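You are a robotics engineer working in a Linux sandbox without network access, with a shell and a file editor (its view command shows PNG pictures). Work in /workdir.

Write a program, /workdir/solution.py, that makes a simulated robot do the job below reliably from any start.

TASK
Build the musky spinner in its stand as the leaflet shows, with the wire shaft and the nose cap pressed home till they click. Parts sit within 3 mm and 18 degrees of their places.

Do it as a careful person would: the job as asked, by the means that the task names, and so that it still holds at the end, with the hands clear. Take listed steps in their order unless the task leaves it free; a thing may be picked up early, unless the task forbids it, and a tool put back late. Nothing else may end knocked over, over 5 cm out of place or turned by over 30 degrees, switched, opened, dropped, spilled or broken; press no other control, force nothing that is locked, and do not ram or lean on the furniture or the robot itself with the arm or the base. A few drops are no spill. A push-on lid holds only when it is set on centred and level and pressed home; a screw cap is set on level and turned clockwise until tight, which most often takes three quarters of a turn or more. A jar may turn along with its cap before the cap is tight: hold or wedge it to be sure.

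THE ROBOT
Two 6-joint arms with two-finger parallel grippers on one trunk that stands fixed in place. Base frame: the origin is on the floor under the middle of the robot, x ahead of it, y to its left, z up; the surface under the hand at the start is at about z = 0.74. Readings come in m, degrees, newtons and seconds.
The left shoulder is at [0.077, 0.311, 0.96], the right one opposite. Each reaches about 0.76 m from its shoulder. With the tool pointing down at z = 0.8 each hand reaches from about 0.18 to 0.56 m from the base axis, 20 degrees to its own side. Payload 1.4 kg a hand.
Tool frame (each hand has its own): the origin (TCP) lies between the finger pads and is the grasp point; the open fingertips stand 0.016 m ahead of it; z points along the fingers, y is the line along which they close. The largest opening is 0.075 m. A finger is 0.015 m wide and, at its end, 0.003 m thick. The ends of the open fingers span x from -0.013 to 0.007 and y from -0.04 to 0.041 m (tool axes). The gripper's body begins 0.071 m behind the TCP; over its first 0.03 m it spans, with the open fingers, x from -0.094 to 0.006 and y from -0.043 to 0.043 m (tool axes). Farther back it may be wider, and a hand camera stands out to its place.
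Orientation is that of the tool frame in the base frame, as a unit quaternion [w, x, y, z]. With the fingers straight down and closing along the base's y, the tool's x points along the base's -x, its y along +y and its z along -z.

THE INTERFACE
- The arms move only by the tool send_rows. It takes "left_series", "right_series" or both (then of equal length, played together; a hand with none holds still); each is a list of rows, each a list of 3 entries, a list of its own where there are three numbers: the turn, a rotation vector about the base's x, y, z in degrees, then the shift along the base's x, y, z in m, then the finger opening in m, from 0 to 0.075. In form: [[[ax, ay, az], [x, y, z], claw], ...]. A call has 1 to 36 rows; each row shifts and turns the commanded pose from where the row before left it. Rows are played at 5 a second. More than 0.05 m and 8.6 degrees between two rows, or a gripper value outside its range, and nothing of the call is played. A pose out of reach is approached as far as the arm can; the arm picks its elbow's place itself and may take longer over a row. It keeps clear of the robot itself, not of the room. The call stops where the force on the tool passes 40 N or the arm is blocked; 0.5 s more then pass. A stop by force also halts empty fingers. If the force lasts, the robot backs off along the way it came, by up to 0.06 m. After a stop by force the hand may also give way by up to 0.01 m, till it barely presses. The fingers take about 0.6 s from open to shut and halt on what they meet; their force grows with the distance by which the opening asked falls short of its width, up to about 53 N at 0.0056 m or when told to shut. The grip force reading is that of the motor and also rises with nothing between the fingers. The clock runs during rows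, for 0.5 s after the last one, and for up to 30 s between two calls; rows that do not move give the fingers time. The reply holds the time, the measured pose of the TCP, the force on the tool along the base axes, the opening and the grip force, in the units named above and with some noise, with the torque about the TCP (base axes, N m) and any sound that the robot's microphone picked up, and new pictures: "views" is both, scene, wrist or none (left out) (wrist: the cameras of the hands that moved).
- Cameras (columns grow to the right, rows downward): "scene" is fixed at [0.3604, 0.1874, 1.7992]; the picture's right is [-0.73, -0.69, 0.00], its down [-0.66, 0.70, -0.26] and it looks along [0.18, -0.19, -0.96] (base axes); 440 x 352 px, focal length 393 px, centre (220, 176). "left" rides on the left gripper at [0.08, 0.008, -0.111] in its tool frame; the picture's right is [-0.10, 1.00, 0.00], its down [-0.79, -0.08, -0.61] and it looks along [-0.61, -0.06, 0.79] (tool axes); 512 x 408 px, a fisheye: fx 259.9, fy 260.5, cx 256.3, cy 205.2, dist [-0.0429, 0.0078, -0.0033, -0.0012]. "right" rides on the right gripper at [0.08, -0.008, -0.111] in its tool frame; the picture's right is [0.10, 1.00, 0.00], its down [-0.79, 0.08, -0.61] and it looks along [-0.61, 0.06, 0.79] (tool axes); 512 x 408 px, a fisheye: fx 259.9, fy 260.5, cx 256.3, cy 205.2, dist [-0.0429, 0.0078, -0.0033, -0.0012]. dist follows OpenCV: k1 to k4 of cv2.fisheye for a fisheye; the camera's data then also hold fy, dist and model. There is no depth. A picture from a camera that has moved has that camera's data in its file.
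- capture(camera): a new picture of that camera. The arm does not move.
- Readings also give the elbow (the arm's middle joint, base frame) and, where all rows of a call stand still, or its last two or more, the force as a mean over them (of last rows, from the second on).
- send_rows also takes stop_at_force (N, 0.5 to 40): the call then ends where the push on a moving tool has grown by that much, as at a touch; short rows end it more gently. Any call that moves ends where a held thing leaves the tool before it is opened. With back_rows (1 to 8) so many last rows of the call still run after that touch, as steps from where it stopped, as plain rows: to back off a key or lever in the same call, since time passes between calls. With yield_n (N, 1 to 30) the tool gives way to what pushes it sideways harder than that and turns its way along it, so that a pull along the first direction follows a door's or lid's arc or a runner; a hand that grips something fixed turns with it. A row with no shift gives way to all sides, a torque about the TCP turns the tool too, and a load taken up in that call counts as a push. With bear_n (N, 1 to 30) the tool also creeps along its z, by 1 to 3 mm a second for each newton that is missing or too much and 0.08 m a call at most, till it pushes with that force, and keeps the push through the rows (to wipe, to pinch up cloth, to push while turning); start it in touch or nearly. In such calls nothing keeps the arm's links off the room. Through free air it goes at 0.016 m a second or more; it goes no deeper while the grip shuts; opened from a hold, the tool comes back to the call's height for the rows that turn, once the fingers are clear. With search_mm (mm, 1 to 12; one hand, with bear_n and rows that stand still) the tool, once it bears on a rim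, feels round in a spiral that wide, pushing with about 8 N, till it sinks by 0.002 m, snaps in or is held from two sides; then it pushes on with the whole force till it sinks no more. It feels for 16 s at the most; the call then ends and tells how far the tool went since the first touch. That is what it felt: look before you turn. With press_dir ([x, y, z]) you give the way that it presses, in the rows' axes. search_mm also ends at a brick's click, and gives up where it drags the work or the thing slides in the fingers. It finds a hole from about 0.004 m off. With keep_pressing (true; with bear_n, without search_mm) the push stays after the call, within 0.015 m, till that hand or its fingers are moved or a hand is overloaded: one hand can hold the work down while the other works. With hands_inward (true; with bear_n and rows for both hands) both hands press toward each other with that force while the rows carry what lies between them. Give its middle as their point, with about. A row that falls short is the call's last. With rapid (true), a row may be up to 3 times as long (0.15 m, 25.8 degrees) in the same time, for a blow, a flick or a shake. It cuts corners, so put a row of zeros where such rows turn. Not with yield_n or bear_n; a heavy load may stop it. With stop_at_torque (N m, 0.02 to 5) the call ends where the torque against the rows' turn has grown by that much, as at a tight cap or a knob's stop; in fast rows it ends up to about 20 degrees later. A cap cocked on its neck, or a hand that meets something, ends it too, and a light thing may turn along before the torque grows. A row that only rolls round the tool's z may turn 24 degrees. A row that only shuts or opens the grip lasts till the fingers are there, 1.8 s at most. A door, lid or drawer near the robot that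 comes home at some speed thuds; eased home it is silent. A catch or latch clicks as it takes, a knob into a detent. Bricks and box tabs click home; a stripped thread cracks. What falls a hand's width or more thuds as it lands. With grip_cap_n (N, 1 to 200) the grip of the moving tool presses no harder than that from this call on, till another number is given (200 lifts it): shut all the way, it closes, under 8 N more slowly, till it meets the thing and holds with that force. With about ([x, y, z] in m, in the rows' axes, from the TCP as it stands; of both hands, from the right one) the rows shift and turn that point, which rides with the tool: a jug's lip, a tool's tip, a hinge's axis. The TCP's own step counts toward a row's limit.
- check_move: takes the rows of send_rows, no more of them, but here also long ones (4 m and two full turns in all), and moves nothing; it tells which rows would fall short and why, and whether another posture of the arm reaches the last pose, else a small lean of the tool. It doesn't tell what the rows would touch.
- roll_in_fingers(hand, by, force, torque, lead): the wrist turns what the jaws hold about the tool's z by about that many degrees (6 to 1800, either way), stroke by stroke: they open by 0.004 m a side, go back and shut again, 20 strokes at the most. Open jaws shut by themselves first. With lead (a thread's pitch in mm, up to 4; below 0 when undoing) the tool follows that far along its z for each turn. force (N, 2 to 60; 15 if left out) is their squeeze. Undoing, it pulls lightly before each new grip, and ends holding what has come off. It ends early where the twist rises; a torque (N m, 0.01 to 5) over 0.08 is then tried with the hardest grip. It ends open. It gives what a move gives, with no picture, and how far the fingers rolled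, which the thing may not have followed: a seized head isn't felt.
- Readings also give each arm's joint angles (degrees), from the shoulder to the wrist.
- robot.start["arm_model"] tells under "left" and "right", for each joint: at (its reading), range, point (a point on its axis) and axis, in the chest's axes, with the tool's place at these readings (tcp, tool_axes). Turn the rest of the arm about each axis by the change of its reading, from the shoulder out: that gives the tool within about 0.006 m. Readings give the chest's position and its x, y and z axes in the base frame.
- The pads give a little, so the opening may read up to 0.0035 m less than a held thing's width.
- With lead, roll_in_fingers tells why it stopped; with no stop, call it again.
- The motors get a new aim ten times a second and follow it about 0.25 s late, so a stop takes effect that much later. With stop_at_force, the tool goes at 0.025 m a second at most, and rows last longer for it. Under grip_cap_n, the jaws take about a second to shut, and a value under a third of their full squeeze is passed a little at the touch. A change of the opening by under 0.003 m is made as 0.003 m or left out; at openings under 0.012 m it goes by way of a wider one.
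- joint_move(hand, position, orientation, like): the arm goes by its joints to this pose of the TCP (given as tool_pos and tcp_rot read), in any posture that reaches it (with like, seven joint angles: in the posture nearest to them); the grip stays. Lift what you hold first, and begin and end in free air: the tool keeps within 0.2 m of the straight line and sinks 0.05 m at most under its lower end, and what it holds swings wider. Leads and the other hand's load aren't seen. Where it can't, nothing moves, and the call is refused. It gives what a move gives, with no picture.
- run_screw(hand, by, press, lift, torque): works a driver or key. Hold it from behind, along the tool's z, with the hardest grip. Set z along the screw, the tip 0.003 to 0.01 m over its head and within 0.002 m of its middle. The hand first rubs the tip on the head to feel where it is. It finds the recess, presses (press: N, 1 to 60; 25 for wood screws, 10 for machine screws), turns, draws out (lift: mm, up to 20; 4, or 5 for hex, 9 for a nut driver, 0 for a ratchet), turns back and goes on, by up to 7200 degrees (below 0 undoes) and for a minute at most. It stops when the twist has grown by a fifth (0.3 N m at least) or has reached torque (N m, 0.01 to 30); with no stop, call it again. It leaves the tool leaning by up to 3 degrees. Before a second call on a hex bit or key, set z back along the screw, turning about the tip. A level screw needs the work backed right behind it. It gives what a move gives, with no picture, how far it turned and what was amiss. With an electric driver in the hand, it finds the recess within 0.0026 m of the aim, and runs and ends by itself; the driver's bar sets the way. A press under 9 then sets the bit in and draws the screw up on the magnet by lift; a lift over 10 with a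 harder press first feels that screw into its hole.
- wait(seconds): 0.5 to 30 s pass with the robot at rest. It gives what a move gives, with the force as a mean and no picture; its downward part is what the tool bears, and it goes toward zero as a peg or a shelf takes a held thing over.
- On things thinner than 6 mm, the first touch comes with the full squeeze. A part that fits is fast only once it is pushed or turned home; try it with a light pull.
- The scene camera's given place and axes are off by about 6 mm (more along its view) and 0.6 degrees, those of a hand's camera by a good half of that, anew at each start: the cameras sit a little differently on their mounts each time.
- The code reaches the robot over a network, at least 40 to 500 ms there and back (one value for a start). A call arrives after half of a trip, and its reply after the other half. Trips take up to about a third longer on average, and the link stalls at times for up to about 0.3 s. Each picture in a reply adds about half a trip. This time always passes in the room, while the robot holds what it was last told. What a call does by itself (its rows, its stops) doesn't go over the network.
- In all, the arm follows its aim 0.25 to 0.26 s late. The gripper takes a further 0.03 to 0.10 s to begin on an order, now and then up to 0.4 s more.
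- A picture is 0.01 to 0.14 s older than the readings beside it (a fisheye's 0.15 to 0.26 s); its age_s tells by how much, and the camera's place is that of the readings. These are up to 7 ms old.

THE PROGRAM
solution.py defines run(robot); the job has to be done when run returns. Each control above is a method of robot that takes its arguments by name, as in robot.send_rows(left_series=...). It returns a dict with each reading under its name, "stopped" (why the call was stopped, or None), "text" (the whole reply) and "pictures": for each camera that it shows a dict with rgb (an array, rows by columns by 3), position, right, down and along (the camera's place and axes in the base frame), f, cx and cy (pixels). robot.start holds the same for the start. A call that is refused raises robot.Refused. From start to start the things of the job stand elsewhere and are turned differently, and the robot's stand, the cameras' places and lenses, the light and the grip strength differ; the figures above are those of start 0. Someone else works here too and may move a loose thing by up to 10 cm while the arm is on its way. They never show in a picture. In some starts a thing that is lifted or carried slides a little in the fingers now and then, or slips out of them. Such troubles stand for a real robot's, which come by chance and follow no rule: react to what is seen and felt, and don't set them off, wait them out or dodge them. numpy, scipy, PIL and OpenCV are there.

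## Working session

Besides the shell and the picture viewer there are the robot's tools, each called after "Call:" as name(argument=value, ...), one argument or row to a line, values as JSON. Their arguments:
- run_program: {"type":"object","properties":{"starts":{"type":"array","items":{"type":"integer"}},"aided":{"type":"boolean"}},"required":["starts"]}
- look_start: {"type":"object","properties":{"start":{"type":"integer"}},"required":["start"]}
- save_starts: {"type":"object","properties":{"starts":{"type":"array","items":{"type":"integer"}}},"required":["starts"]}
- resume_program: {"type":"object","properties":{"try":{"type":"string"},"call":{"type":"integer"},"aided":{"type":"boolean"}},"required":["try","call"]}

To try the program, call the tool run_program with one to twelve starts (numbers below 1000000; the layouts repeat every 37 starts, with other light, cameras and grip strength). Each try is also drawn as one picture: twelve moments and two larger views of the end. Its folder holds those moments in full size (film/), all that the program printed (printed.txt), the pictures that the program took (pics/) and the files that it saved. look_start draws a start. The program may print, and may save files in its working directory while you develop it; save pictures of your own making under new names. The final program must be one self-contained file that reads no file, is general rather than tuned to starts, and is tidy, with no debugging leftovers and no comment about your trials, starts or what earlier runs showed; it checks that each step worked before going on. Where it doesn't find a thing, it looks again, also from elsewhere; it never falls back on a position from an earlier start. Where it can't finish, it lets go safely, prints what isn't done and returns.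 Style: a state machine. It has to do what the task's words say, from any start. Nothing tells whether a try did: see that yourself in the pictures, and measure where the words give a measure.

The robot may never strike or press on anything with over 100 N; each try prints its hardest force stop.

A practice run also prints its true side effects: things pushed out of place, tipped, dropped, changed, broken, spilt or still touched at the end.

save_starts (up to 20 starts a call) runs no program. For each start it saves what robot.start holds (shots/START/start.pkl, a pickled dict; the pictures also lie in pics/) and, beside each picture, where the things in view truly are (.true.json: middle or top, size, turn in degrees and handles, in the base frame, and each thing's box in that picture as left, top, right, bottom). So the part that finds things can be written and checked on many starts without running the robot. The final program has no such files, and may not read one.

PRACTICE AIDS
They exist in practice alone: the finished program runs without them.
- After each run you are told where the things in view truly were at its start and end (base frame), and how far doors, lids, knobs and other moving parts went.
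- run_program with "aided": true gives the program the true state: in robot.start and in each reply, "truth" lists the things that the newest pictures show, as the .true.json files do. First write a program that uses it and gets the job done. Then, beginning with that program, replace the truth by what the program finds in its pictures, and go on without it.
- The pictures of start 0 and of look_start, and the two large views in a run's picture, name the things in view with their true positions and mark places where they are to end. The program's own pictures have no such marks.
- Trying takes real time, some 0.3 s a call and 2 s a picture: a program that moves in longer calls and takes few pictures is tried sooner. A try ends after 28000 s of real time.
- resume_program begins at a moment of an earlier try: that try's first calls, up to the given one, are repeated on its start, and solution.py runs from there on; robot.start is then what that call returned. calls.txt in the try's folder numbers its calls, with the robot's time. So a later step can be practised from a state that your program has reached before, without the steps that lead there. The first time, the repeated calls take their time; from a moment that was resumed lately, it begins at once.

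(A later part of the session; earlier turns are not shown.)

```bash
cd /workdir; cat > tab.py <<'E'
import json,numpy as np,pickle
for i in range(40):
    d={}
    for c in ('scene','right','left'):
        th=json.load(open(f'shots/{i}/pics/000_{c}.true.json'))['things']
        for t in th:
            d.setdefault(t['name'],{})[tuple(t['centre'])]=t
    g=lambda n: list(d[n].values())[0] if n in d else None
    s=f'{i:2d} '
    for n,a in (('spinner kit board','B'),('wire stand','St'),('silicone skirt','Sk'),('large twin spoon','L'),('small twin spoon','S'),('wire shaft','W')):
        t=g(n)
        if t is None: s+=f'{a}:--- '; continue
        s+=f"{a}:{t['centre'][0]:.3f},{t['centre'][1]:+.3f},{t['centre'][2]:.3f} y{t['yaw']:+4.0f} t{t['tilt']:3d}| "
    print(s)
print()
for i in range(40):
    s=pickle.load(open(f'shots/{i}/start.pkl','rb'))
    p=s['pictures']['scene']
    print(i,p['position'],p['along'],p['f'],p['rgb'].shape,s['left_tool_pos'],s['right_tool_pos'],s['chest position'],s['pictures']['right']['f'])
E
python3 tab.py
```

```text
 0 B:0.548,+0.076,0.770 y -87 t  0| St:0.464,+0.029,0.780 y+106 t  0| Sk:0.463,+0.350,0.773 y +39 t  0| L:0.712,-0.172,0.770 y+167 t  8| S:0.492,+0.128,0.760 y-110 t104| W:0.630,+0.206,0.865 y -87 t  0| 
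 1 B:0.483,+0.022,0.770 y -91 t  0| St:0.476,-0.031,0.780 y +92 t  0| Sk:0.446,+0.266,0.773 y-154 t  0| L:0.587,-0.205,0.775 y-117 t  0| S:0.419,+0.152,0.760 y-171 t104| W:0.576,+0.145,0.865 y -91 t  0| 
 2 B:--- St:0.441,+0.127,0.780 y -51 t  0| Sk:0.588,+0.397,0.773 y-109 t  0| L:0.581,-0.124,0.775 y -47 t  0| S:0.642,+0.004,0.756 y+160 t 93| W:0.574,+0.246,0.865 y -92 t  0| 
 3 B:0.489,+0.140,0.770 y -92 t  0| St:0.438,+0.122,0.780 y +89 t  0| Sk:0.663,+0.339,0.773 y+176 t  0| L:0.508,-0.058,0.775 y+115 t  0| S:0.557,+0.079,0.760 y -36 t104| W:0.584,+0.262,0.865 y -92 t  0| 
 4 B:0.534,+0.092,0.770 y -89 t  0| St:0.493,+0.098,0.780 y+162 t  0| Sk:0.487,+0.343,0.773 y-162 t  0| L:0.522,-0.177,0.775 y+172 t  0| S:0.614,+0.287,0.761 y -17 t 85| W:0.621,+0.219,0.865 y -89 t  0| 
 5 B:--- St:0.531,+0.079,0.780 y +13 t  0| Sk:0.551,+0.258,0.773 y -78 t  0| L:0.592,-0.113,0.775 y -28 t  0| S:0.655,+0.139,0.760 y +23 t104| W:0.641,+0.201,0.865 y -89 t  0| 
 6 B:--- St:0.423,+0.123,0.780 y-115 t  0| Sk:0.584,+0.404,0.773 y +67 t  0| L:0.547,-0.111,0.775 y -10 t  0| S:0.535,+0.088,0.760 y +51 t104| W:0.582,+0.262,0.865 y -89 t  0| 
 7 B:--- St:0.458,+0.115,0.780 y -35 t  0| Sk:0.597,+0.305,0.773 y -64 t  0| L:0.540,-0.158,0.775 y +14 t  0| S:0.615,+0.102,0.760 y +90 t104| W:0.632,+0.213,0.865 y -91 t  0| 
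 8 B:--- St:0.579,+0.147,0.780 y  -7 t  0| Sk:0.563,+0.366,0.773 y-101 t  0| L:0.563,-0.106,0.775 y-100 t  0| S:0.476,+0.125,0.760 y -21 t104| W:0.602,+0.247,0.865 y -90 t  0| 
 9 B:0.447,+0.121,0.770 y -88 t  0| St:0.408,+0.108,0.780 y -15 t  0| Sk:0.305,+0.288,0.773 y +53 t  0| L:0.523,-0.046,0.763 y +94 t110| S:0.570,+0.085,0.760 y +18 t104| W:0.533,+0.249,0.865 y -88 t  0| 
10 B:0.452,+0.092,0.770 y -89 t  0| St:0.426,+0.109,0.780 y-116 t  0| Sk:0.316,+0.216,0.773 y-164 t  0| L:0.485,-0.130,0.775 y -75 t  0| S:0.432,-0.021,0.760 y +96 t104| W:0.541,+0.218,0.865 y -89 t  0| 
11 B:0.476,+0.127,0.770 y -90 t  0| St:0.399,+0.103,0.780 y -60 t  0| Sk:0.498,+0.318,0.773 y -34 t  0| L:0.571,-0.105,0.775 y-134 t  5| S:0.669,+0.156,0.753 y -28 t110| W:0.565,+0.252,0.865 y -90 t  0| 
12 B:0.490,+0.129,0.770 y -88 t  0| St:0.535,+0.089,0.780 y-180 t  0| Sk:0.542,+0.391,0.773 y -70 t  0| L:0.612,-0.141,0.759 y -72 t100| S:0.511,-0.004,0.760 y +15 t104| W:0.574,+0.258,0.865 y -88 t  0| 
13 B:0.490,+0.131,0.770 y -89 t  0| St:0.438,+0.102,0.780 y  -2 t  0| Sk:0.367,+0.344,0.773 y -76 t  0| L:0.612,-0.083,0.775 y+105 t  0| S:0.568,+0.154,0.760 y -85 t104| W:0.577,+0.258,0.865 y -89 t  0| 
14 B:0.494,+0.131,0.770 y -88 t  0| St:0.455,+0.151,0.780 y -87 t  0| Sk:0.634,+0.351,0.773 y +43 t  0| L:0.564,-0.121,0.775 y +16 t  0| S:0.506,+0.038,0.760 y-114 t104| W:0.579,+0.260,0.865 y -88 t  0| 
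15 B:0.480,+0.143,0.770 y -91 t  0| St:0.547,+0.132,0.780 y+135 t  0| Sk:0.463,+0.385,0.773 y -71 t  0| L:0.549,-0.115,0.775 y-154 t  0| S:0.539,+0.028,0.760 y -46 t104| W:0.572,+0.267,0.865 y -91 t  0| 
16 B:0.550,-0.028,0.770 y -88 t  0| St:0.481,-0.046,0.780 y+127 t  0| Sk:0.394,+0.134,0.773 y -70 t  0| L:0.406,-0.201,0.775 y-105 t  0| S:0.732,-0.008,0.753 y -51 t114| W:0.636,+0.100,0.865 y -88 t  0| 
17 B:0.480,+0.136,0.770 y -89 t  0| St:0.550,+0.156,0.780 y-153 t  0| Sk:0.474,+0.324,0.773 y -98 t  0| L:0.352,+0.180,0.775 y+163 t  0| S:0.662,+0.284,0.755 y +62 t119| W:0.568,+0.262,0.865 y -89 t  0| 
18 B:0.403,+0.140,0.770 y -91 t  0| St:0.309,+0.111,0.780 y +12 t  0| Sk:0.382,+0.403,0.773 y-108 t  0| L:0.522,-0.075,0.775 y +45 t  0| S:0.430,+0.158,0.760 y -91 t104| W:0.495,+0.263,0.865 y -91 t  0| 
19 B:--- St:0.506,+0.075,0.780 y -88 t  0| Sk:0.375,+0.250,0.773 y+150 t  0| L:0.577,-0.109,0.775 y  +3 t  0| S:0.446,+0.022,0.760 y +12 t104| W:0.581,+0.204,0.865 y -88 t  0| 
20 B:0.496,+0.143,0.770 y -89 t  0| St:0.410,+0.168,0.780 y -31 t  0| Sk:0.336,+0.346,0.773 y-105 t  0| L:0.625,-0.086,0.775 y -16 t  0| S:0.515,+0.076,0.760 y-121 t104| W:0.584,+0.269,0.865 y -89 t  0| 
21 B:--- St:0.504,+0.089,0.780 y +98 t  0| Sk:0.602,+0.379,0.773 y +17 t  0| L:0.664,-0.130,0.770 y+116 t  8| S:0.470,+0.199,0.760 y -85 t104| W:0.586,+0.250,0.865 y -90 t  0| 
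22 B:0.401,+0.139,0.770 y -89 t  0| St:0.511,+0.163,0.780 y-169 t  0| Sk:0.332,+0.403,0.773 y -78 t  0| L:0.236,+0.176,0.759 y-162 t100| S:0.423,+0.168,0.760 y-129 t104| W:0.488,+0.266,0.865 y -89 t  0| 
23 B:0.432,+0.133,0.770 y -90 t  0| St:0.484,+0.103,0.780 y+153 t  0| Sk:0.307,+0.329,0.773 y -34 t  0| L:0.544,-0.110,0.763 y -49 t110| S:0.554,+0.297,0.760 y-131 t104| W:0.521,+0.258,0.865 y -90 t  0| 
24 B:0.489,+0.129,0.770 y -90 t  0| St:0.431,+0.125,0.780 y +81 t  0| Sk:0.442,+0.380,0.773 y-123 t  0| L:0.537,-0.092,0.775 y +29 t  0| S:0.596,+0.083,0.760 y+134 t104| W:0.578,+0.254,0.865 y -90 t  0| 
25 B:0.394,+0.124,0.770 y -90 t  0| St:0.363,+0.142,0.780 y +16 t  0| Sk:0.272,+0.355,0.773 y-160 t  0| L:0.560,-0.088,0.759 y-178 t100| S:0.476,+0.174,0.760 y-120 t104| W:0.483,+0.249,0.865 y -90 t  0| 
26 B:0.523,+0.091,0.770 y -90 t  0| St:0.504,+0.058,0.780 y-113 t  0| Sk:0.525,+0.334,0.773 y-160 t  0| L:0.546,-0.099,0.775 y+112 t  0| S:0.597,+0.098,0.760 y+139 t104| W:0.613,+0.217,0.865 y -90 t  0| 
27 B:--- St:0.390,+0.129,0.780 y+126 t  0| Sk:0.622,+0.381,0.773 y-157 t  0| L:0.618,-0.056,0.775 y +98 t  0| S:0.519,+0.043,0.760 y-176 t104| W:0.579,+0.258,0.865 y -92 t  0| 
28 B:0.485,+0.128,0.770 y -90 t  0| St:0.475,+0.105,0.780 y -48 t  0| Sk:0.630,+0.346,0.773 y-131 t  0| L:0.534,-0.148,0.759 y-100 t100| S:0.473,-0.041,0.760 y +81 t104| W:0.575,+0.253,0.865 y -90 t  0| 
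29 B:0.478,+0.132,0.770 y -91 t  0| St:0.415,+0.147,0.780 y-152 t  0| Sk:0.649,+0.360,0.773 y +23 t  0| L:0.483,-0.131,0.775 y-165 t  0| S:0.528,+0.127,0.760 y-101 t104| W:0.571,+0.256,0.865 y -91 t  0| 
30 B:0.448,+0.123,0.770 y -90 t  0| St:0.347,+0.127,0.780 y -83 t  0| Sk:0.514,+0.316,0.773 y -22 t  0| L:0.495,-0.097,0.775 y+143 t  0| S:0.500,+0.196,0.760 y-169 t104| W:0.539,+0.247,0.865 y -90 t  0| 
31 B:0.395,+0.129,0.770 y -89 t  0| St:0.313,+0.112,0.780 y-139 t  0| Sk:0.235,+0.258,0.773 y+115 t  0| L:0.534,-0.058,0.775 y+108 t  0| S:0.496,+0.300,0.760 y -98 t104| W:0.482,+0.256,0.865 y -89 t  0| 
32 B:0.399,+0.121,0.770 y -88 t  0| St:0.315,+0.152,0.780 y -85 t  0| Sk:0.408,+0.329,0.773 y+138 t  0| L:0.485,-0.129,0.775 y +21 t  0| S:0.527,+0.012,0.760 y -82 t104| W:0.485,+0.248,0.865 y -88 t  0| 
33 B:--- St:0.339,+0.113,0.780 y -45 t  0| Sk:0.553,+0.379,0.773 y-152 t  0| L:0.536,-0.128,0.775 y+165 t  0| S:0.598,+0.023,0.760 y+149 t104| W:0.533,+0.243,0.865 y -90 t  0| 
34 B:0.546,-0.007,0.770 y -91 t  0| St:0.484,-0.021,0.780 y -28 t  0| Sk:0.586,+0.211,0.773 y-132 t  0| L:0.431,-0.223,0.764 y +96 t104| S:0.708,-0.017,0.756 y  +7 t 93| W:0.637,+0.117,0.865 y -91 t  0| 
35 B:--- St:0.459,+0.056,0.780 y-128 t  0| Sk:0.692,+0.317,0.773 y +71 t  0| L:0.683,-0.144,0.775 y -56 t  0| S:0.601,+0.122,0.760 y +39 t104| W:0.643,+0.197,0.865 y -93 t  0| 
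36 B:--- St:0.540,+0.122,0.780 y  -8 t  0| Sk:0.429,+0.288,0.773 y +58 t  0| L:0.533,-0.200,0.757 y-135 t120| S:0.553,+0.008,0.760 y +44 t104| W:0.638,+0.208,0.865 y -92 t  0| 
37 B:--- St:0.464,+0.028,0.780 y+106 t  0| Sk:0.463,+0.350,0.773 y +39 t  0| L:0.712,-0.172,0.770 y+167 t  8| S:0.492,+0.128,0.760 y-110 t104| W:0.631,+0.206,0.865 y -87 t  0| 
38 B:0.483,+0.022,0.770 y -91 t  0| St:0.476,-0.031,0.780 y +92 t  0| Sk:0.446,+0.266,0.773 y-154 t  0| L:0.587,-0.205,0.775 y-117 t  0| S:0.419,+0.152,0.760 y-171 t104| W:0.576,+0.144,0.865 y -91 t  0| 
39 B:0.480,+0.123,0.770 y -92 t  0| St:0.441,+0.127,0.780 y -51 t  0| Sk:0.588,+0.397,0.773 y-109 t  0| L:0.581,-0.124,0.775 y -47 t  0| S:0.642,+0.004,0.756 y+160 t 93| W:0.574,+0.246,0.865 y -92 t  0| 

0 [0.3604 0.1874 1.7992] [ 0.1804 -0.1918 -0.9647] 392.8 (352, 440, 3) [0.2636, 0.4593, 0.9703] [0.3163, -0.1078, 0.9716] [-0.0001, -0.0001, 0.9599] 259.9
1 [0.0768 0.3378 2.069 ] [ 0.2892 -0.2966 -0.9102] 483.6 (352, 440, 3) [0.2802, 0.4422, 0.9702] [0.3017, -0.141, 0.9716] [-0.0, -0.0001, 0.9599] 259.9
2 [0.1292 0.0802 1.689 ] [ 0.3097  0.097  -0.9459] 351.2 (352, 440, 3) [0.2533, 0.4695, 0.9988] [0.2513, -0.1042, 1.01] [-0.0002, -0.0, 0.96] 259.9
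3 [ 0.3803 -0.4421  1.4621] [ 0.2305  0.6458 -0.7279] 483.6 (352, 440, 3) [0.2436, 0.4848, 1.0017] [0.2668, -0.0576, 0.9719] [0.0001, -0.0001, 0.9601] 259.9
4 [ 0.1593 -0.6402  1.1097] [ 0.3926  0.873  -0.2892] 455.5 (352, 440, 3) [0.2475, 0.4813, 1.0222] [0.3197, -0.0929, 0.9718] [-0.0, -0.0, 0.96] 259.9
5 [ 0.1475 -0.577   1.1358] [ 0.4174  0.8439 -0.3371] 483.6 (352, 440, 3) [0.257, 0.4703, 0.9709] [0.2991, -0.149, 0.9723] [0.0002, 0.0, 0.9599] 259.9
6 [0.1086 0.2617 2.0644] [ 0.3108 -0.1252 -0.9422] 483.6 (352, 440, 3) [0.2474, 0.4797, 0.9714] [0.314, -0.1123, 0.9718] [0.0, -0.0001, 0.9598] 259.9
7 [0.2671 0.156  1.8052] [ 0.2527 -0.1952 -0.9476] 437.4 (352, 440, 3) [0.2531, 0.4744, 0.9704] [0.3056, -0.1326, 0.9716] [-0.0001, 0.0, 0.96] 259.9
8 [-0.183  -0.2688  1.2097] [ 0.824   0.4352 -0.3628] 483.6 (352, 440, 3) [0.2444, 0.4838, 0.997] [0.3094, -0.1189, 0.9974] [0.0002, -0.0002, 0.9601] 259.9
9 [ 0.1163 -0.627   1.0604] [ 0.3926  0.8987 -0.1953] 467.5 (352, 440, 3) [0.3297, 0.2172, 0.9929] [0.2651, -0.064, 0.9716] [-0.0, 0.0, 0.9601] 259.9
10 [ 0.0608 -0.6584  1.0873] [ 0.5038  0.8346 -0.2225] 483.6 (352, 440, 3) [0.3055, 0.1324, 1.0152] [0.2967, -0.1539, 1.0161] [0.0, 0.0001, 0.9599] 259.9
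11 [0.0644 0.3296 2.01  ] [ 0.331  -0.2467 -0.9108] 483.6 (352, 440, 3) [0.3308, 0.2169, 0.9718] [0.3188, -0.1006, 0.9715] [-0.0001, 0.0, 0.9601] 259.9
12 [0.1968 0.2453 2.1037] [ 0.2391 -0.0969 -0.9661] 483.6 (352, 440, 3) [0.298, 0.1517, 0.9969] [0.3173, -0.1047, 0.9719] [-0.0002, 0.0001, 0.96] 259.9
13 [ 0.1046 -0.5565  1.1099] [ 0.4452  0.8447 -0.297 ] 464.5 (352, 440, 3) [0.2415, 0.4829, 0.9693] [0.2655, -0.0614, 0.9718] [0.0, -0.0001, 0.96] 259.9
14 [0.0968 0.723  1.345 ] [ 0.4469 -0.7156 -0.5368] 483.6 (352, 440, 3) [0.2946, 0.1571, 1.0294] [0.2644, -0.0704, 0.9719] [-0.0002, 0.0, 0.9601] 259.9
15 [0.3327 0.3261 1.7164] [ 0.1288 -0.276  -0.9525] 404.6 (352, 440, 3) [0.3425, 0.2004, 0.9714] [0.2622, -0.0731, 1.0115] [-0.0001, 0.0001, 0.9599] 259.9
16 [0.3177 0.2947 1.7768] [ 0.1596 -0.3667 -0.9165] 450.0 (352, 440, 3) [0.2876, 0.4202, 0.9697] [0.3461, -0.1914, 0.9716] [-0.0001, -0.0002, 0.9601] 259.9
17 [ 0.3206 -0.1502  1.7261] [ 0.1355  0.3424 -0.9297] 404.6 (352, 440, 3) [0.3215, 0.2285, 0.9952] [0.2702, -0.0414, 0.972] [0.0, 0.0, 0.96] 259.9
18 [ 0.2451 -0.6418  1.0986] [ 0.098   0.9563 -0.2756] 427.2 (352, 440, 3) [0.3201, 0.2302, 0.972] [0.2702, -0.043, 0.9714] [0.0001, 0.0001, 0.9599] 259.9
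19 [ 0.2223 -0.576   1.191 ] [ 0.2584  0.8765 -0.4062] 431.7 (352, 440, 3) [0.2643, 0.4601, 0.9695] [0.3007, -0.1397, 1.0033] [-0.0, 0.0001, 0.96] 259.9
20 [0.1984 0.9336 1.7566] [ 0.234  -0.6592 -0.7146] 483.6 (352, 440, 3) [0.3485, 0.2259, 0.9707] [0.2814, -0.4334, 0.9706] [-0.0002, 0.0, 0.9601] 259.9
21 [0.2315 0.2139 1.7904] [ 0.2684 -0.1037 -0.9577] 394.6 (352, 440, 3) [0.2448, 0.4779, 1.0227] [0.2631, -0.0688, 0.9714] [-0.0, 0.0001, 0.9601] 259.9
22 [-0.2902 -0.3274  1.1373] [ 0.7367  0.6188 -0.2726] 483.6 (352, 440, 3) [0.3163, 0.2366, 1.0227] [0.2733, 0.0064, 0.9724] [-0.0, -0.0001, 0.96] 259.9
23 [ 0.2763 -0.5338  1.4362] [ 0.2209  0.7395 -0.6358] 483.6 (352, 440, 3) [0.3325, 0.2135, 0.9718] [0.3207, -0.0933, 0.9716] [0.0002, 0.0001, 0.9598] 259.9
24 [-0.1547  0.8281  1.7508] [ 0.4379 -0.5919 -0.6767] 483.6 (352, 440, 3) [0.3253, 0.2245, 0.9716] [0.2598, -0.0852, 1.0121] [0.0, 0.0001, 0.9598] 259.9
25 [0.047  0.8895 1.7987] [ 0.2302 -0.6305 -0.7412] 483.6 (352, 440, 3) [0.3349, 0.2045, 0.9711] [0.2699, -0.0358, 0.9717] [0.0, 0.0001, 0.9601] 259.9
26 [ 0.1654 -0.6549  1.056 ] [ 0.3601  0.9079 -0.2144] 464.8 (352, 440, 3) [0.3063, 0.1335, 0.9974] [0.3132, -0.1136, 0.9721] [0.0, -0.0002, 0.96] 259.9
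27 [0.3247 0.3126 1.7277] [ 0.1657 -0.265  -0.9499] 431.7 (352, 440, 3) [0.2457, 0.4806, 0.9704] [0.3097, -0.1238, 0.9722] [0.0001, 0.0001, 0.9601] 259.9
28 [ 0.1541 -0.6857  1.0673] [ 0.3011  0.9292 -0.2145] 483.6 (352, 440, 3) [0.3028, 0.1462, 1.027] [0.3025, -0.1412, 0.972] [0.0, 0.0001, 0.9601] 259.9
29 [ 0.4406 -0.5953  1.3513] [-0.0125  0.8224 -0.5688] 391.9 (352, 440, 3) [0.3216, 0.2306, 0.9716] [0.3196, -0.0979, 0.9717] [0.0, -0.0001, 0.9599] 259.9
30 [ 0.3872 -0.4705  1.5428] [ 0.0194  0.6276 -0.7783] 404.8 (352, 440, 3) [0.3186, 0.2316, 0.9713] [0.267, -0.0571, 1.0083] [0.0, 0.0001, 0.96] 259.9
31 [0.1755 0.2529 1.7325] [ 0.2315 -0.1429 -0.9623] 403.6 (352, 440, 3) [0.2851, 0.1762, 1.024] [0.2641, -0.0625, 0.9717] [-0.0001, 0.0001, 0.96] 259.9
32 [ 0.1188 -0.6867  1.08  ] [ 0.3833  0.892  -0.2396] 483.6 (352, 440, 3) [0.2989, 0.1496, 0.972] [0.2506, -0.1095, 1.0198] [-0.0, -0.0002, 0.96] 259.9
33 [ 0.1832 -0.5338  1.3481] [ 0.3374  0.7191 -0.6075] 483.6 (352, 440, 3) [0.2569, 0.47, 0.9705] [0.3091, -0.1235, 0.9723] [-0.0001, 0.0, 0.96] 259.9
34 [ 0.0032 -0.6487  1.173 ] [ 0.5884  0.7244 -0.3591] 483.6 (352, 440, 3) [0.2854, 0.4286, 1.0041] [0.2892, -0.1665, 1.0038] [0.0, 0.0001, 0.9599] 259.9
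35 [ 0.3066 -0.5054  1.4851] [ 0.3489  0.61   -0.7115] 483.6 (352, 440, 3) [0.2607, 0.4621, 1.0187] [0.3, -0.1436, 0.9723] [0.0, -0.0, 0.9599] 259.9
36 [ 0.3359 -0.7235  1.0736] [ 0.17    0.9595 -0.2246] 436.8 (352, 440, 3) [0.262, 0.4652, 0.9701] [0.2986, -0.1493, 0.9723] [0.0, 0.0001, 0.9599] 259.9
37 [0.3393 0.1574 1.7946] [ 0.198  -0.1436 -0.9696] 374.5 (352, 440, 3) [0.265, 0.4605, 0.9702] [0.3707, -0.201, 0.9715] [-0.0, -0.0001, 0.96] 259.9
38 [ 0.066  -0.5801  1.3543] [ 0.5047  0.644  -0.5749] 483.6 (352, 440, 3) [0.315, 0.1013, 0.972] [0.2963, -0.1546, 1.0055] [0.0, -0.0001, 0.9599] 259.9
39 [0.151  0.2162 2.0537] [ 0.2783 -0.0957 -0.9557] 483.6 (352, 440, 3) [0.3087, 0.124, 0.9721] [0.3068, -0.129, 0.972] [-0.0001, -0.0001, 0.96] 259.9
```

```bash
cd /workdir; python3 -c "
from PIL import Image
im=Image.open('shots/5/pics/000_scene.png'); im.resize((1760,1408),Image.LANCZOS).save('pics/a.png')
im=Image.open('shots/8/pics/000_scene.png'); im.resize((1760,1408),Image.LANCZOS).save('pics/b.png')
"
```

```text
(no output)
```

View /workdir/pics/a.png

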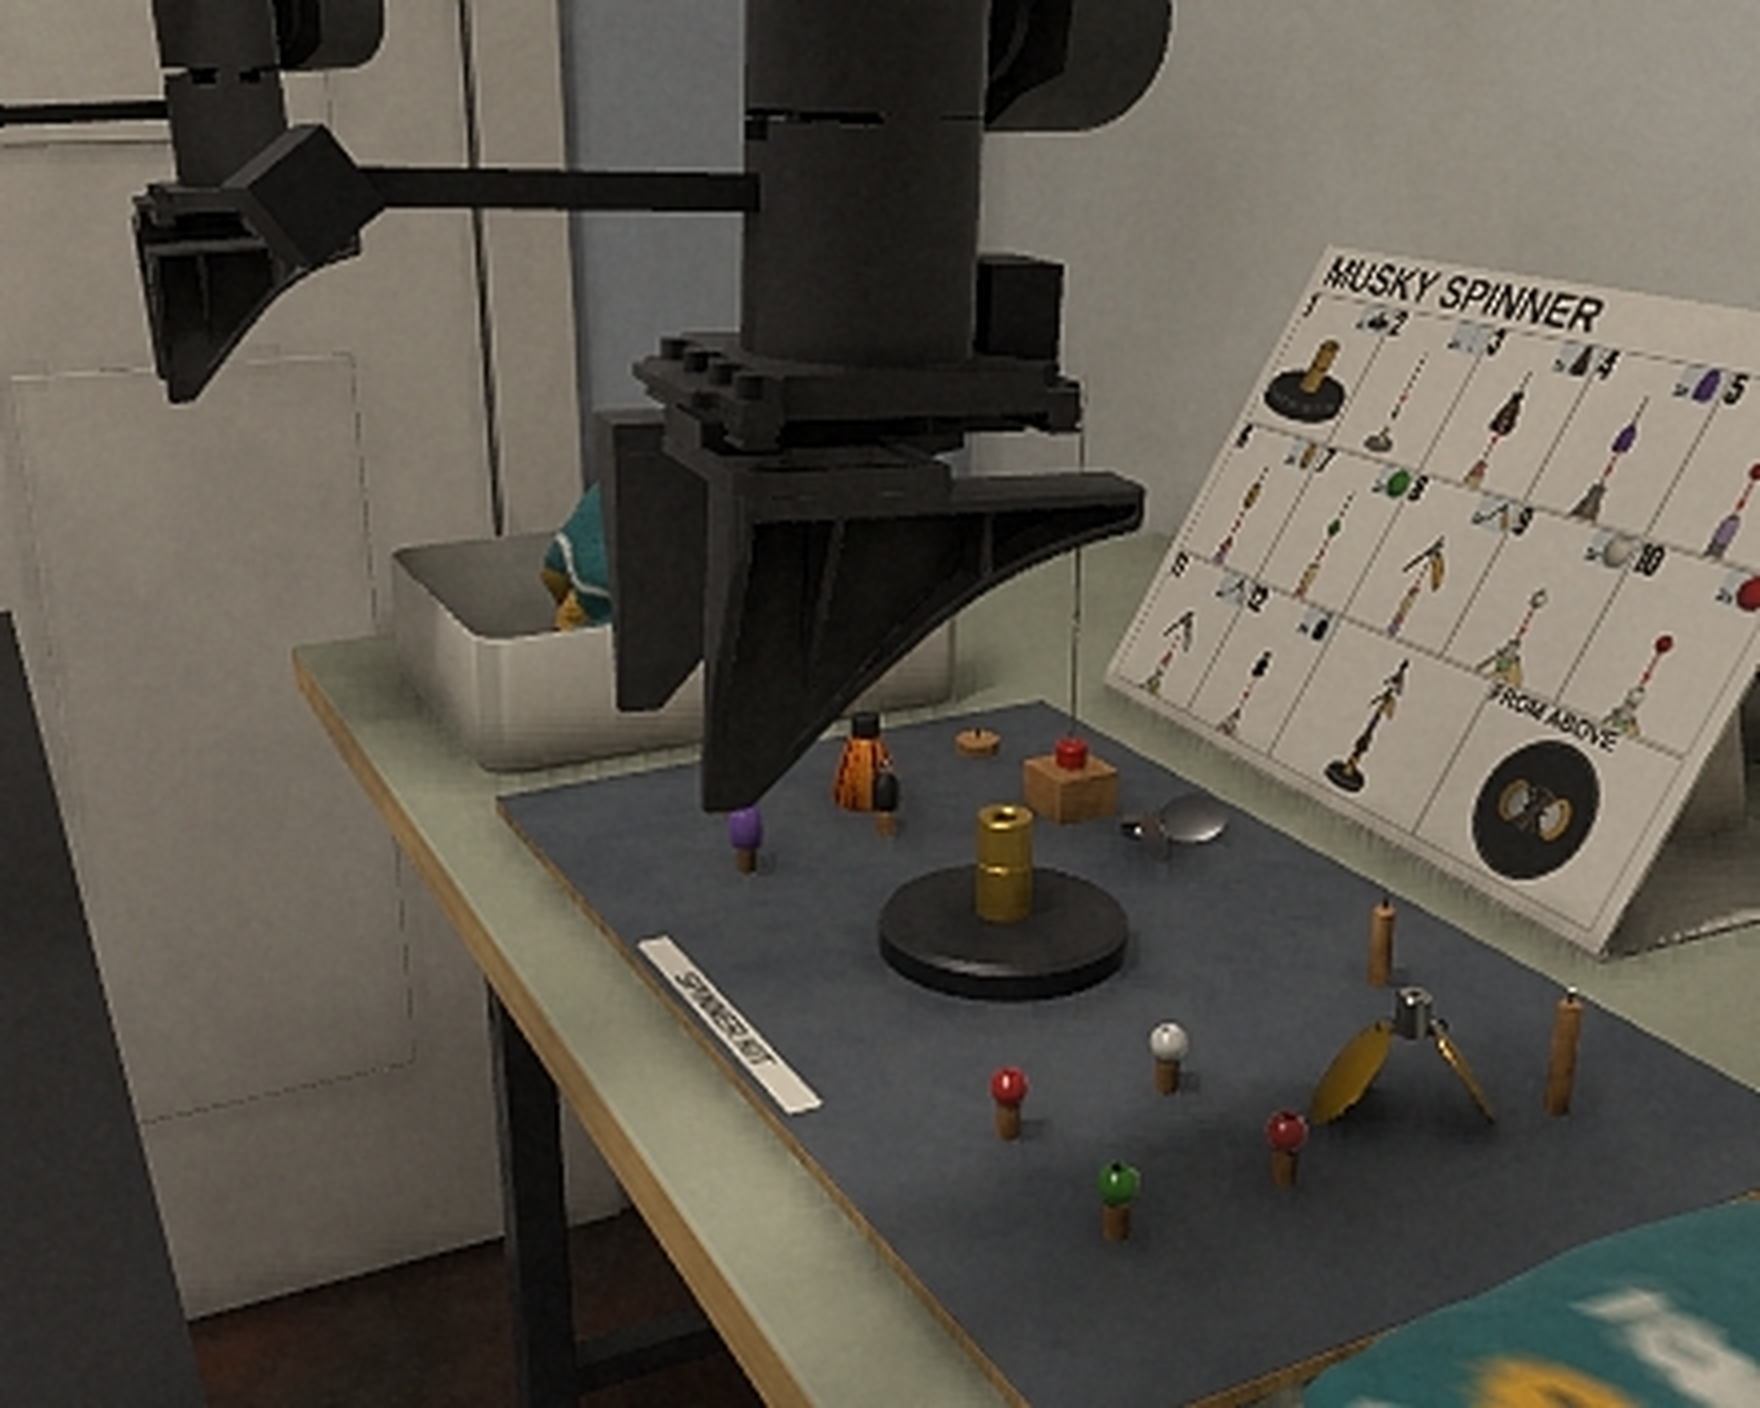

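```bash
mkdir -p /workdir/dev; cd /workdir; cat > dev/kin0.py <<'E'
import pickle,numpy as np
from scipy.spatial.transform import Rotation as R
np.set_printoptions(precision=4,suppress=True,linewidth=160)
for i in (0,1,9,20,22):
  s=pickle.load(open(f'shots/{i}/start.pkl','rb'))
  for h in ('left','right'):
    m=s['arm_model'][h]
    at=np.array(m['at']);P=np.array(m['point']);A=np.array(m['axis'])
    q=np.array([0,0,0,90,0,90,0.])
    T=np.eye(4);pts=[];axs=[]
    for j in range(7):
        if j==2: continue
        pts.append(T[:3,:3]@P[j]+T[:3,3]);axs.append(T[:3,:3]@A[j])
        Rj=R.from_rotvec(A[j]/np.linalg.norm(A[j])*np.radians(q[j]-at[j])).as_matrix()
        M=np.eye(4);M[:3,:3]=Rj;M[:3,3]=P[j]-Rj@P[j];T=T@M
    print(i,h,np.array(pts).ravel(),T[:3,:3]@m['tcp']+T[:3,3])
    if i==0: print(np.array(axs)); print(T[:3,:3]@np.array(m['tool_axes']).T)
E
python3 dev/kin0.py
```

```text
0 left [ 0.06    0.3    -0.0409  0.08    0.3     0.      0.08    0.3     0.264   0.325   0.2999  0.324   0.399   0.3     0.3635  0.4343  0.3     0.3239] [0.5654 0.3    0.28  ]
[[ 0.      0.     -1.    ]
 [ 0.      1.      0.    ]
 [ 0.      1.      0.    ]
 [ 0.      1.      0.    ]
 [-0.      0.      1.    ]
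 [-1.      0.0001 -0.    ]]
[[ 0.      0.0002  1.    ]
 [-0.      1.     -0.0001]
 [-1.     -0.0001  0.    ]]
0 right [ 0.06   -0.3    -0.0409  0.08   -0.3     0.      0.08   -0.3     0.264   0.325  -0.2999  0.324   0.3991 -0.2999  0.3635  0.4343 -0.2999  0.324 ] [ 0.5654 -0.3     0.28  ]
[[ 0.      0.      1.    ]
 [-0.0001  1.      0.    ]
 [-0.0001  1.     -0.    ]
 [-0.0001  1.     -0.    ]
 [-0.     -0.     -1.    ]
 [ 1.      0.      0.    ]]
[[ 0.     -0.0001  1.    ]
 [-0.0001  1.      0.    ]
 [-1.     -0.0001  0.    ]]
1 left [ 0.06    0.3    -0.0409  0.08    0.2999  0.      0.08    0.3     0.264   0.325   0.3     0.324   0.399   0.3     0.3635  0.4343  0.3     0.3241] [0.5653 0.2999 0.28  ]
1 right [ 0.06   -0.3    -0.0409  0.08   -0.3     0.      0.08   -0.3     0.264   0.325  -0.2999  0.3241  0.399  -0.3     0.3635  0.4343 -0.2999  0.3241] [ 0.5654 -0.3     0.28  ]
9 left [ 0.06    0.3    -0.0409  0.08    0.2999  0.      0.0799  0.3     0.264   0.325   0.3     0.324   0.399   0.3     0.3635  0.4343  0.3     0.324 ] [0.5653 0.3    0.2801]
9 right [ 0.06   -0.3    -0.0409  0.08   -0.3     0.      0.08   -0.3     0.264   0.3249 -0.3     0.324   0.3989 -0.3     0.3635  0.4342 -0.3     0.324 ] [ 0.5653 -0.3     0.28  ]
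20 left [ 0.06    0.3    -0.0409  0.08    0.3     0.      0.08    0.3     0.264   0.325   0.2999  0.324   0.399   0.3     0.3635  0.4344  0.2999  0.324 ] [0.5653 0.3    0.28  ]
20 right [ 0.06   -0.3    -0.0409  0.08   -0.3     0.      0.08   -0.3     0.264   0.325  -0.2999  0.324   0.399  -0.3     0.3636  0.4343 -0.3     0.324 ] [ 0.5654 -0.3     0.28  ]
22 left [ 0.06    0.3    -0.0409  0.08    0.3     0.      0.08    0.3     0.264   0.325   0.2999  0.324   0.399   0.3     0.3635  0.4343  0.3     0.3241] [0.5653 0.3    0.28  ]
22 right [ 0.06   -0.3    -0.0409  0.0799 -0.3     0.      0.08   -0.3     0.2641  0.325  -0.2999  0.324   0.399  -0.2999  0.3636  0.4343 -0.3     0.3241] [ 0.5652 -0.3     0.2801]
```

```bash
cd /workdir
cat > dev/base0.py <<'E'
import math, pickle, time
import numpy as np
import cv2
from scipy.spatial.transform import Rotation as Rot

def rv(v): return Rot.from_rotvec(np.asarray(v, float)).as_matrix()
def logr(R): return Rot.from_matrix(R).as_rotvec()
def quat2R(q): return Rot.from_quat([q[1], q[2], q[3], q[0]]).as_matrix()
def R2quat(R):
    q = Rot.from_matrix(R).as_quat(); return [q[3], q[0], q[1], q[2]]
def tool_R(yaw, pitch, roll=0.0):
    """yaw: heading (deg); pitch: lean from straight down toward the heading; roll about tool z"""
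    R0 = np.diag([-1.0, 1.0, -1.0])
    return rv([0, 0, math.radians(yaw)]) @ rv([0, -math.radians(pitch), 0]) @ R0 @ rv([0, 0, math.radians(roll)])

Q0 = np.radians([0, 0, 90, 0, 90, 0])
LO = np.radians([-148, -88, 2, -88, 2, -118]); HI = np.radians([173, 118, 175, 88, 178, 118])
def chain(hand):
    s = 1.0 if hand == 'left' else -1.0
    y = 0.3 * s
    P = np.array([[.06, y, .96], [.08, y, .96], [.08, y, 1.224], [.325, y, 1.284], [.399, y, 1.3235], [.4343, y, 1.284]])
    A = np.array([[0, 0, -s], [0, 1, 0], [0, 1, 0], [0, 1, 0], [0, 0, s], [-s, 0, 0]], float)
    return P, A, np.array([.5654, y, 1.24]), np.array([[0, 0, 1], [0, 1, 0], [-1, 0, 0]], float)
def rod(a, t):
    K = np.array([[0, -a[2], a[1]], [a[2], 0, -a[0]], [-a[1], a[0], 0]])
    return np.eye(3) + math.sin(t) * K + (1 - math.cos(t)) * K @ K
def fk(hand, q, full=False):
    P, A, tp, tR = chain(hand)
    R = np.eye(3); t = np.zeros(3); ps = []; ax = []
    for j in range(6):
        ps.append(R @ P[j] + t); ax.append(R @ A[j])
        Rj = rod(A[j], q[j] - Q0[j])
        t = t + R @ (P[j] - Rj @ P[j]); R = R @ Rj
    p = R @ tp + t
    if full: return p, R @ tR, np.array(ps), np.array(ax)
    return p, R @ tR
def ik(hand, p, R, q=None, it=60):
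    if q is None:
        s = 1.0 if hand == 'left' else -1.0
        q = np.radians([0, 30, 90, 40, 90, 0]); q[0] = -s * math.atan2(p[1] - .3 * s, p[0] - .06)
    q = q.copy()
    for _ in range(it):
        pp, RR, ps, ax = fk(hand, q, True)
        e = np.r_[p - pp, 0.2 * logr(R @ RR.T)]
        if np.linalg.norm(e) < 1e-5: break
        J = np.vstack([np.cross(ax, pp - ps).T, 0.2 * ax.T])
        d = np.linalg.solve(J.T @ J + 1e-5 * np.eye(6), J.T @ e)
        d *= min(1, 0.4 / (np.abs(d).max() + 1e-9))
        q = np.clip(q + d, LO, HI)
    return q, np.linalg.norm(e)
def q6(r, hand):
    a = r[hand + '_joint angles']; return np.radians([a[0], a[1], a[3], a[4], a[5], a[6]])
E
cat > dev/reach.py <<'E'
import sys; sys.path.insert(0,'dev')
from base0 import *
np.set_printoptions(precision=1,suppress=True,linewidth=160)
s=pickle.load(open('shots/0/start.pkl','rb'))
for h in ('left','right'):
    p,R=fk(h,q6(s,h)); print(np.round(p*1000,1),s[h+'_tool_pos'],R2quat(R))
# reach: for radial distance & z, range of pitches feasible
for z in (0.77,0.82,0.9,1.0,1.04):
  print('z',z)
  for r in (0.2,0.25,0.3,0.35,0.4,0.45,0.5,0.55,0.6,0.65,0.7,0.75):
    ok=[]
    for pitch in range(-60,121,10):
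        q,e=ik('left',np.array([0.06+r,0.3,z]),tool_R(0,pitch))
        if e<1e-4 and (q-LO).min()>0.05 and (HI-q).min()>0.05: ok.append(pitch)
    print('  r',r,(ok[0],ok[-1]) if ok else None)
E
python3 dev/reach.py
```

```text
[263.7 459.2 970. ] [0.2636, 0.4593, 0.9703] [np.float64(-0.00280171071333964), np.float64(-0.0008726525529659304), np.float64(0.9999859114808958), np.float64(0.004423317117581779)]
[ 316.1 -107.9  971.3] [0.3163, -0.1078, 0.9716] [np.float64(0.0014124211586007205), np.float64(-0.002617981915709731), np.float64(0.9999931461237134), np.float64(-0.00220430096795795)]
z 0.77
  r 0.2 (-50, 30)
  r 0.25 (-40, 40)
  r 0.3 (-30, 50)
  r 0.35 (-20, 60)
  r 0.4 (-10, 60)
  r 0.45 (0, 70)
  r 0.5 (10, 70)
  r 0.55 (20, 80)
  r 0.6 (30, 90)
  r 0.65 (40, 100)
  r 0.7 (60, 110)
  r 0.75 (80, 90)
z 0.82
  r 0.2 (-50, 30)
  r 0.25 (-40, 40)
  r 0.3 (-30, 50)
  r 0.35 (-20, 70)
  r 0.4 (-10, 70)
  r 0.45 (0, 70)
  r 0.5 (10, 80)
  r 0.55 (20, 80)
  r 0.6 (30, 90)
  r 0.65 (40, 100)
  r 0.7 (60, 120)
  r 0.75 (80, 100)
z 0.9
  r 0.2 (-30, 60)
  r 0.25 (-20, 60)
  r 0.3 (-20, 60)
  r 0.35 (-10, 80)
  r 0.4 (0, 80)
  r 0.45 (10, 80)
  r 0.5 (10, 90)
  r 0.55 (30, 90)
  r 0.6 (40, 100)
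  r 0.65 (50, 100)
  r 0.7 (60, 110)
  r 0.75 (80, 110)
z 1.0
  r 0.2 (0, 70)
  r 0.25 (0, 80)
  r 0.3 (0, 80)
  r 0.35 (10, 90)
  r 0.4 (10, 90)
  r 0.45 (20, 100)
  r 0.5 (30, 100)
  r 0.55 (40, 100)
  r 0.6 (50, 110)
  r 0.65 (60, 110)
  r 0.7 (70, 120)
  r 0.75 (80, 120)
z 1.04
  r 0.2 (10, 80)
  r 0.25 (10, 90)
  r 0.3 (10, 90)
  r 0.35 (10, 100)
  r 0.4 (20, 100)
  r 0.45 (20, 100)
  r 0.5 (30, 100)
  r 0.55 (40, 110)
  r 0.6 (50, 110)
  r 0.65 (60, 120)
  r 0.7 (70, 120)
  r 0.75 (90, 120)
```

```bash
cd /workdir; cat > dev/mv0.py <<'E'

class Arm:
    def __init__(s, robot):
        s.robot = robot; s.r = robot.start; s.log = []
        s.cmd = {h: [np.array(s.r[h + '_tool_pos']), quat2R(s.r[h + '_tcp_rot'])] for h in ('left', 'right')}
        s.claw = {'left': 0.075, 'right': 0.075}
    def pose(s, h): return np.array(s.r[h + '_tool_pos']), quat2R(s.r[h + '_tcp_rot'])
    def keep(s, tag, r, **k):
        s.r = r; s.log.append(dict(tag=tag, r=r, **k))
    def move(s, h, p, R=None, claw=None, v=0.03, w=6.0, hold=0, tag='', rel='meas', **k):
        p0, R0 = s.pose(h) if rel == 'meas' else s.cmd[h]
        if R is None: R = R0
        if claw is not None: s.claw[h] = claw
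        d = np.asarray(p, float) - p0; a = np.degrees(logr(R @ R0.T))
        n = max(1, int(math.ceil(max(np.linalg.norm(d) / v, np.linalg.norm(a) / w))))
        rows = [[list(map(float, a / n)), list(map(float, d / n)), s.claw[h]] for _ in range(n)] + [[[0, 0, 0], [0, 0, 0], s.claw[h]]] * hold
        while rows:
            kk = dict(k)
            if len(rows) > 36: kk.pop('views', None)
            r = s.robot.send_rows(**{h + '_series': rows[:36]}, **kk); rows = rows[36:]
        s.cmd[h] = [np.asarray(p, float), R]
        s.keep(tag, r, hand=h, cmd=(np.asarray(p, float), R))
        pm, Rm = s.pose(h)
        print(tag, h, 't', r['time'], 'err mm', np.round((pm - p) * 1000, 1), 'deg', np.round(np.degrees(logr(Rm @ R.T)), 1), 'F', r[h + '_wrist_force'], 'stop', r['stopped'])
        return r
    def save(s): pickle.dump(s.log, open('log.pkl', 'wb'))
E
cat > dev/x1.py <<'E'

def run(robot):
    import os
    print(os.getcwd(), [m for m in dir(robot) if not m.startswith('_')])
    A = Arm(robot)
    print({k: v for k, v in robot.start.items() if k == 'truth'})
    r = A.move('right', [0.45, -0.1, 1.0], tool_R(25, 40), views='wrist', tag='a')
    print(r['text']); print(r.keys())
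    A.move('right', [0.62, -0.05, 0.95], tool_R(15, 55), views='wrist', tag='b')
    A.move('right', [0.70, -0.03, 0.88], tool_R(15, 60), views='wrist', tag='c')
    A.move('right', [0.74, -0.06, 0.83], tool_R(15, 60), views='wrist', tag='d')
    A.move('right', [0.73, 0.02, 0.84], tool_R(15, 65), views='both', tag='e')
    A.move('right', [0.60, -0.05, 0.95], tool_R(20, 45), tag='f')
    A.move('right', [0.48, 0.1, 0.84], tool_R(45, 30), views='wrist', tag='g')
    A.move('right', [0.48, 0.1, 0.90], tool_R(45, 30), tag='g')
    A.move('right', [0.44, 0.0, 0.85], tool_R(35, 20), views='wrist', tag='h')
    A.move('right', [0.42, -0.09, 0.81], tool_R(30, 20), views='wrist', tag='i')
    A.move('right', [0.42, -0.09, 0.95], tool_R(30, 20), tag='i')
    A.move('left', [0.43, 0.26, 0.95], tool_R(-5, 20), views='wrist', tag='j')
    A.move('left', [0.43, 0.26, 0.83], tool_R(-5, 20), views='wrist', tag='k')
    A.move('left', [0.50, 0.22, 0.83], tool_R(-10, 45), views='wrist', tag='l')
    A.move('left', [0.58, 0.215, 0.85], tool_R(-10, 50), views='both', tag='m')
    A.move('left', [0.45, 0.25, 0.95], tool_R(-10, 30), tag='n')
    A.save()
E
cat dev/base0.py dev/mv0.py dev/x1.py > solution.py
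python3 - <<'E'
import pickle,numpy as np
s=pickle.load(open('/workdir/shots/0/start.pkl','rb'));p=s['pictures']['scene']
for u,v in ((86,194),(189,89)):
    d=p['along']+p['right']*(u-220)/p['f']+p['down']*(v-176)/p['f']
    print(p['position']+d*(0.74-p['position'][2])/d[2])
E
```

```text
[0.79263617 0.26780857 0.74      ]
[ 0.80948011 -0.15542371  0.74      ]
```

Call:
run_program(
  starts=[0],
  aided=true,
)

```text
start 0: the program ran to its end; ended at 30 s after 16 calls; force stops 0; side effects: none; picture: runs/003_start0/film.png
truly, at the start (base frame, m): wire stand middle [0.464, 0.029, 0.78], turned 106.0 degrees; silicone skirt middle [0.463, 0.35, 0.773], turned 39.0 degrees; bullet weight middle [0.45, 0.201, 0.774], turned -87.0 degrees; glass bead middle [0.455, -0.059, 0.769], turned -87.0 degrees; brass body middle [0.466, 0.272, 0.776], turned -87.0 degrees; glass bead middle [0.459, -0.129, 0.769], turned -87.0 degrees; large twin spoon middle [0.712, -0.172, 0.77], turned 167.0 degrees; glass bead middle [0.525, -0.055, 0.769], turned -87.0 degrees; glass bead middle [0.529, -0.125, 0.769], turned -87.0 degrees; small twin spoon middle [0.492, 0.128, 0.76], turned -110.0 degrees; wire shaft middle [0.63, 0.206, 0.865], turned -87.0 degrees; nose cap middle [0.53, 0.216, 0.776], turned -87.0 degrees; teal t-shirt middle [0.526, 0.514, 0.779], its own corners (two of the hem, then the upper outer ends) [[0.521, 0.434, 0.746], [0.503, 0.509, 0.745], [0.624, 0.531, 0.745], [0.453, 0.453, 0.747]], the middle of its top edge [0.579, 0.606, 0.746], 17% lying open; shallow basket middle [0.536, 0.505, 0.78], turned 0.0 degrees; folded teal t-shirt middle [0.532, -0.352, 0.792], turned -90.0 degrees; spinner kit board middle [0.548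, 0.076, 0.77], turned -87.0 degrees
truly, at the end (base frame, m): wire stand middle [0.464, 0.029, 0.78], turned 106.0 degrees; silicone skirt middle [0.463, 0.35, 0.773], turned 39.0 degrees; bullet weight middle [0.45, 0.201, 0.774], turned -87.0 degrees; glass bead middle [0.455, -0.059, 0.769], turned -87.0 degrees; brass body middle [0.466, 0.272, 0.776], turned -87.0 degrees; glass bead middle [0.459, -0.129, 0.769], turned -87.0 degrees; large twin spoon middle [0.712, -0.172, 0.77], turned 167.0 degrees; glass bead middle [0.525, -0.055, 0.769], turned -87.0 degrees; glass bead middle [0.529, -0.125, 0.769], turned -87.0 degrees; small twin spoon middle [0.492, 0.128, 0.76], turned -110.0 degrees; wire shaft middle [0.63, 0.206, 0.865], turned -87.0 degrees; nose cap middle [0.53, 0.216, 0.776], turned -87.0 degrees; spinner kit board middle [0.548, 0.076, 0.77], turned -87.0 degrees; teal t-shirt middle [0.526, 0.514, 0.779], its own corners (two of the hem, then the upper outer ends) [[0.521, 0.434, 0.746], [0.503, 0.509, 0.745], [0.624, 0.531, 0.745], [0.453, 0.453, 0.747]], the middle of its top edge [0.579, 0.606, 0.746], 17% lying open; shallow basket middle [0.536, 0.505, 0.78], turned 0.0 degrees; folded teal t-shirt middle [0.532, -0.352, 0.792], turned -90.0 degrees
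, 0.4591, 0.9703]
left_tcp_rot: [-0.003, -0.001, 1.0, 0.004]
left_wrist_force: [0.1, -0.2, 0.0]
left_torque: [-0.03, 0.04, -0.01]
left_opening: 0.075
left_finger_force: 0.0
left_joint angles: [-32.4, 4.9, 0.0, 101.8, 73.3, 90.6, -32.3]
left_elbow: [0.0961, 0.323, 1.223]
right_tool_pos: [0.4496, -0.0992, 0.9993]
right_tcp_rot: [0.331, -0.201, 0.919, 0.073]
right_wrist_force: [0.1, 1.0, 0.0]
right_torque: [-0.03, 0.06, -0.05]
right_opening: 0.075
right_finger_force: 0.2
right_joint angles: [27.8, 10.3, 0.0, 95.1, 35.1, 91.9, 2.4]
right_elbow: [0.119, -0.2691, 1.2198]
right joints allow a turn about the tool's z of: [120.0, -120.0]
chest position: [-0.0001, -0.0001, 0.9599]
chest axes: [[1.0, 0.0, 0.0], [0.0, 1.0, 0.0], [0.0, 0.0, 1.0]]
dict_keys(['stopped', 'text', 'time', 'left_tool_pos', 'left_tcp_rot', 'left_wrist_force', 'left_torque', 'left_opening', 'left_finger_force', 'left_joint angles', 'left_elbow', 'right_tool_pos', 'right_tcp_rot', 'right_wrist_force', 'right_torque', 'right_opening', 'right_finger_force', 'right_joint angles', 'right_elbow', "right joints allow a turn about the tool's z of", 'chest position', 'chest axes', 'truth', 'pictures'])
b right t 4.5 err mm [-4.9 -1.4  1.2] deg [-0.2  0.   0.6] F [-5.0, -2.1, -0.7] stop None
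c right t 6.1 err mm [2.9 1.3 1.4] deg [ 0.2 -0.2 -0.2] F [-10.2, -4.4, -1.1] stop None
d right t 7.6 err mm [0.9 1.2 5.8] deg [ 0.5 -0.8 -0.5] F [5.0, 2.3, -0.6] stop None
e right t 8.8 err mm [  5.  -56.3  -6.3] deg [-0.8  3.4  0.2] F [-1.2, -0.5, 0.6] stop None
f right t 10.9 err mm [ 3.1  1.  -5.6] deg [-0.1 -0.4 -0.3] F [-3.5, -1.9, -1.2] stop None
g right t 13.2 err mm [-3.1 -0.4  5.8] deg [ 0.2 -0.2 -0.6] F [-0.1, 0.7, 0.6] stop None
g right t 14.6 err mm [-1.7  1.3 -0.9] deg [-0.3  0.2  0.4] F [-7.5, -6.7, -1.7] stop None
h right t 16.2 err mm [-2.2  1.  -3.7] deg [0.  0.7 0.5] F [5.6, 4.1, -0.2] stop None
i right t 17.8 err mm [ 2.1 -0.2  1.3] deg [-0.2  0.2 -0.4] F [1.9, 2.5, 0.0] stop None
i right t 19.6 err mm [-1.5 -1.6 -4.8] deg [-0.4 -0.   0.1] F [-1.2, -0.7, -3.0] stop None
j left t 22.1 err mm [-2.7 -0.6  1.2] deg [-0.1  0.4 -0. ] F [2.1, -0.7, 0.3] stop None
k left t 24.0 err mm [3.9 1.2 2.2] deg [-0.  -0.9  0.2] F [3.1, -0.2, 0.8] stop None
l left t 26.1 err mm [-0.7  1.9 -0.6] deg [0.2 0.1 0.3] F [2.6, -0.5, 0.6] stop None
m left t 27.5 err mm [-2.5 -3.6 -0.7] deg [ 0.1 -0.2 -0.3] F [1.3, 0.0, 0.5] stop None
n left t 29.6 err mm [ 2.7  1.6 -5.3] deg [-0.   0.3  0. ] F [-0.5, 0.5, -2.4] stop None
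```

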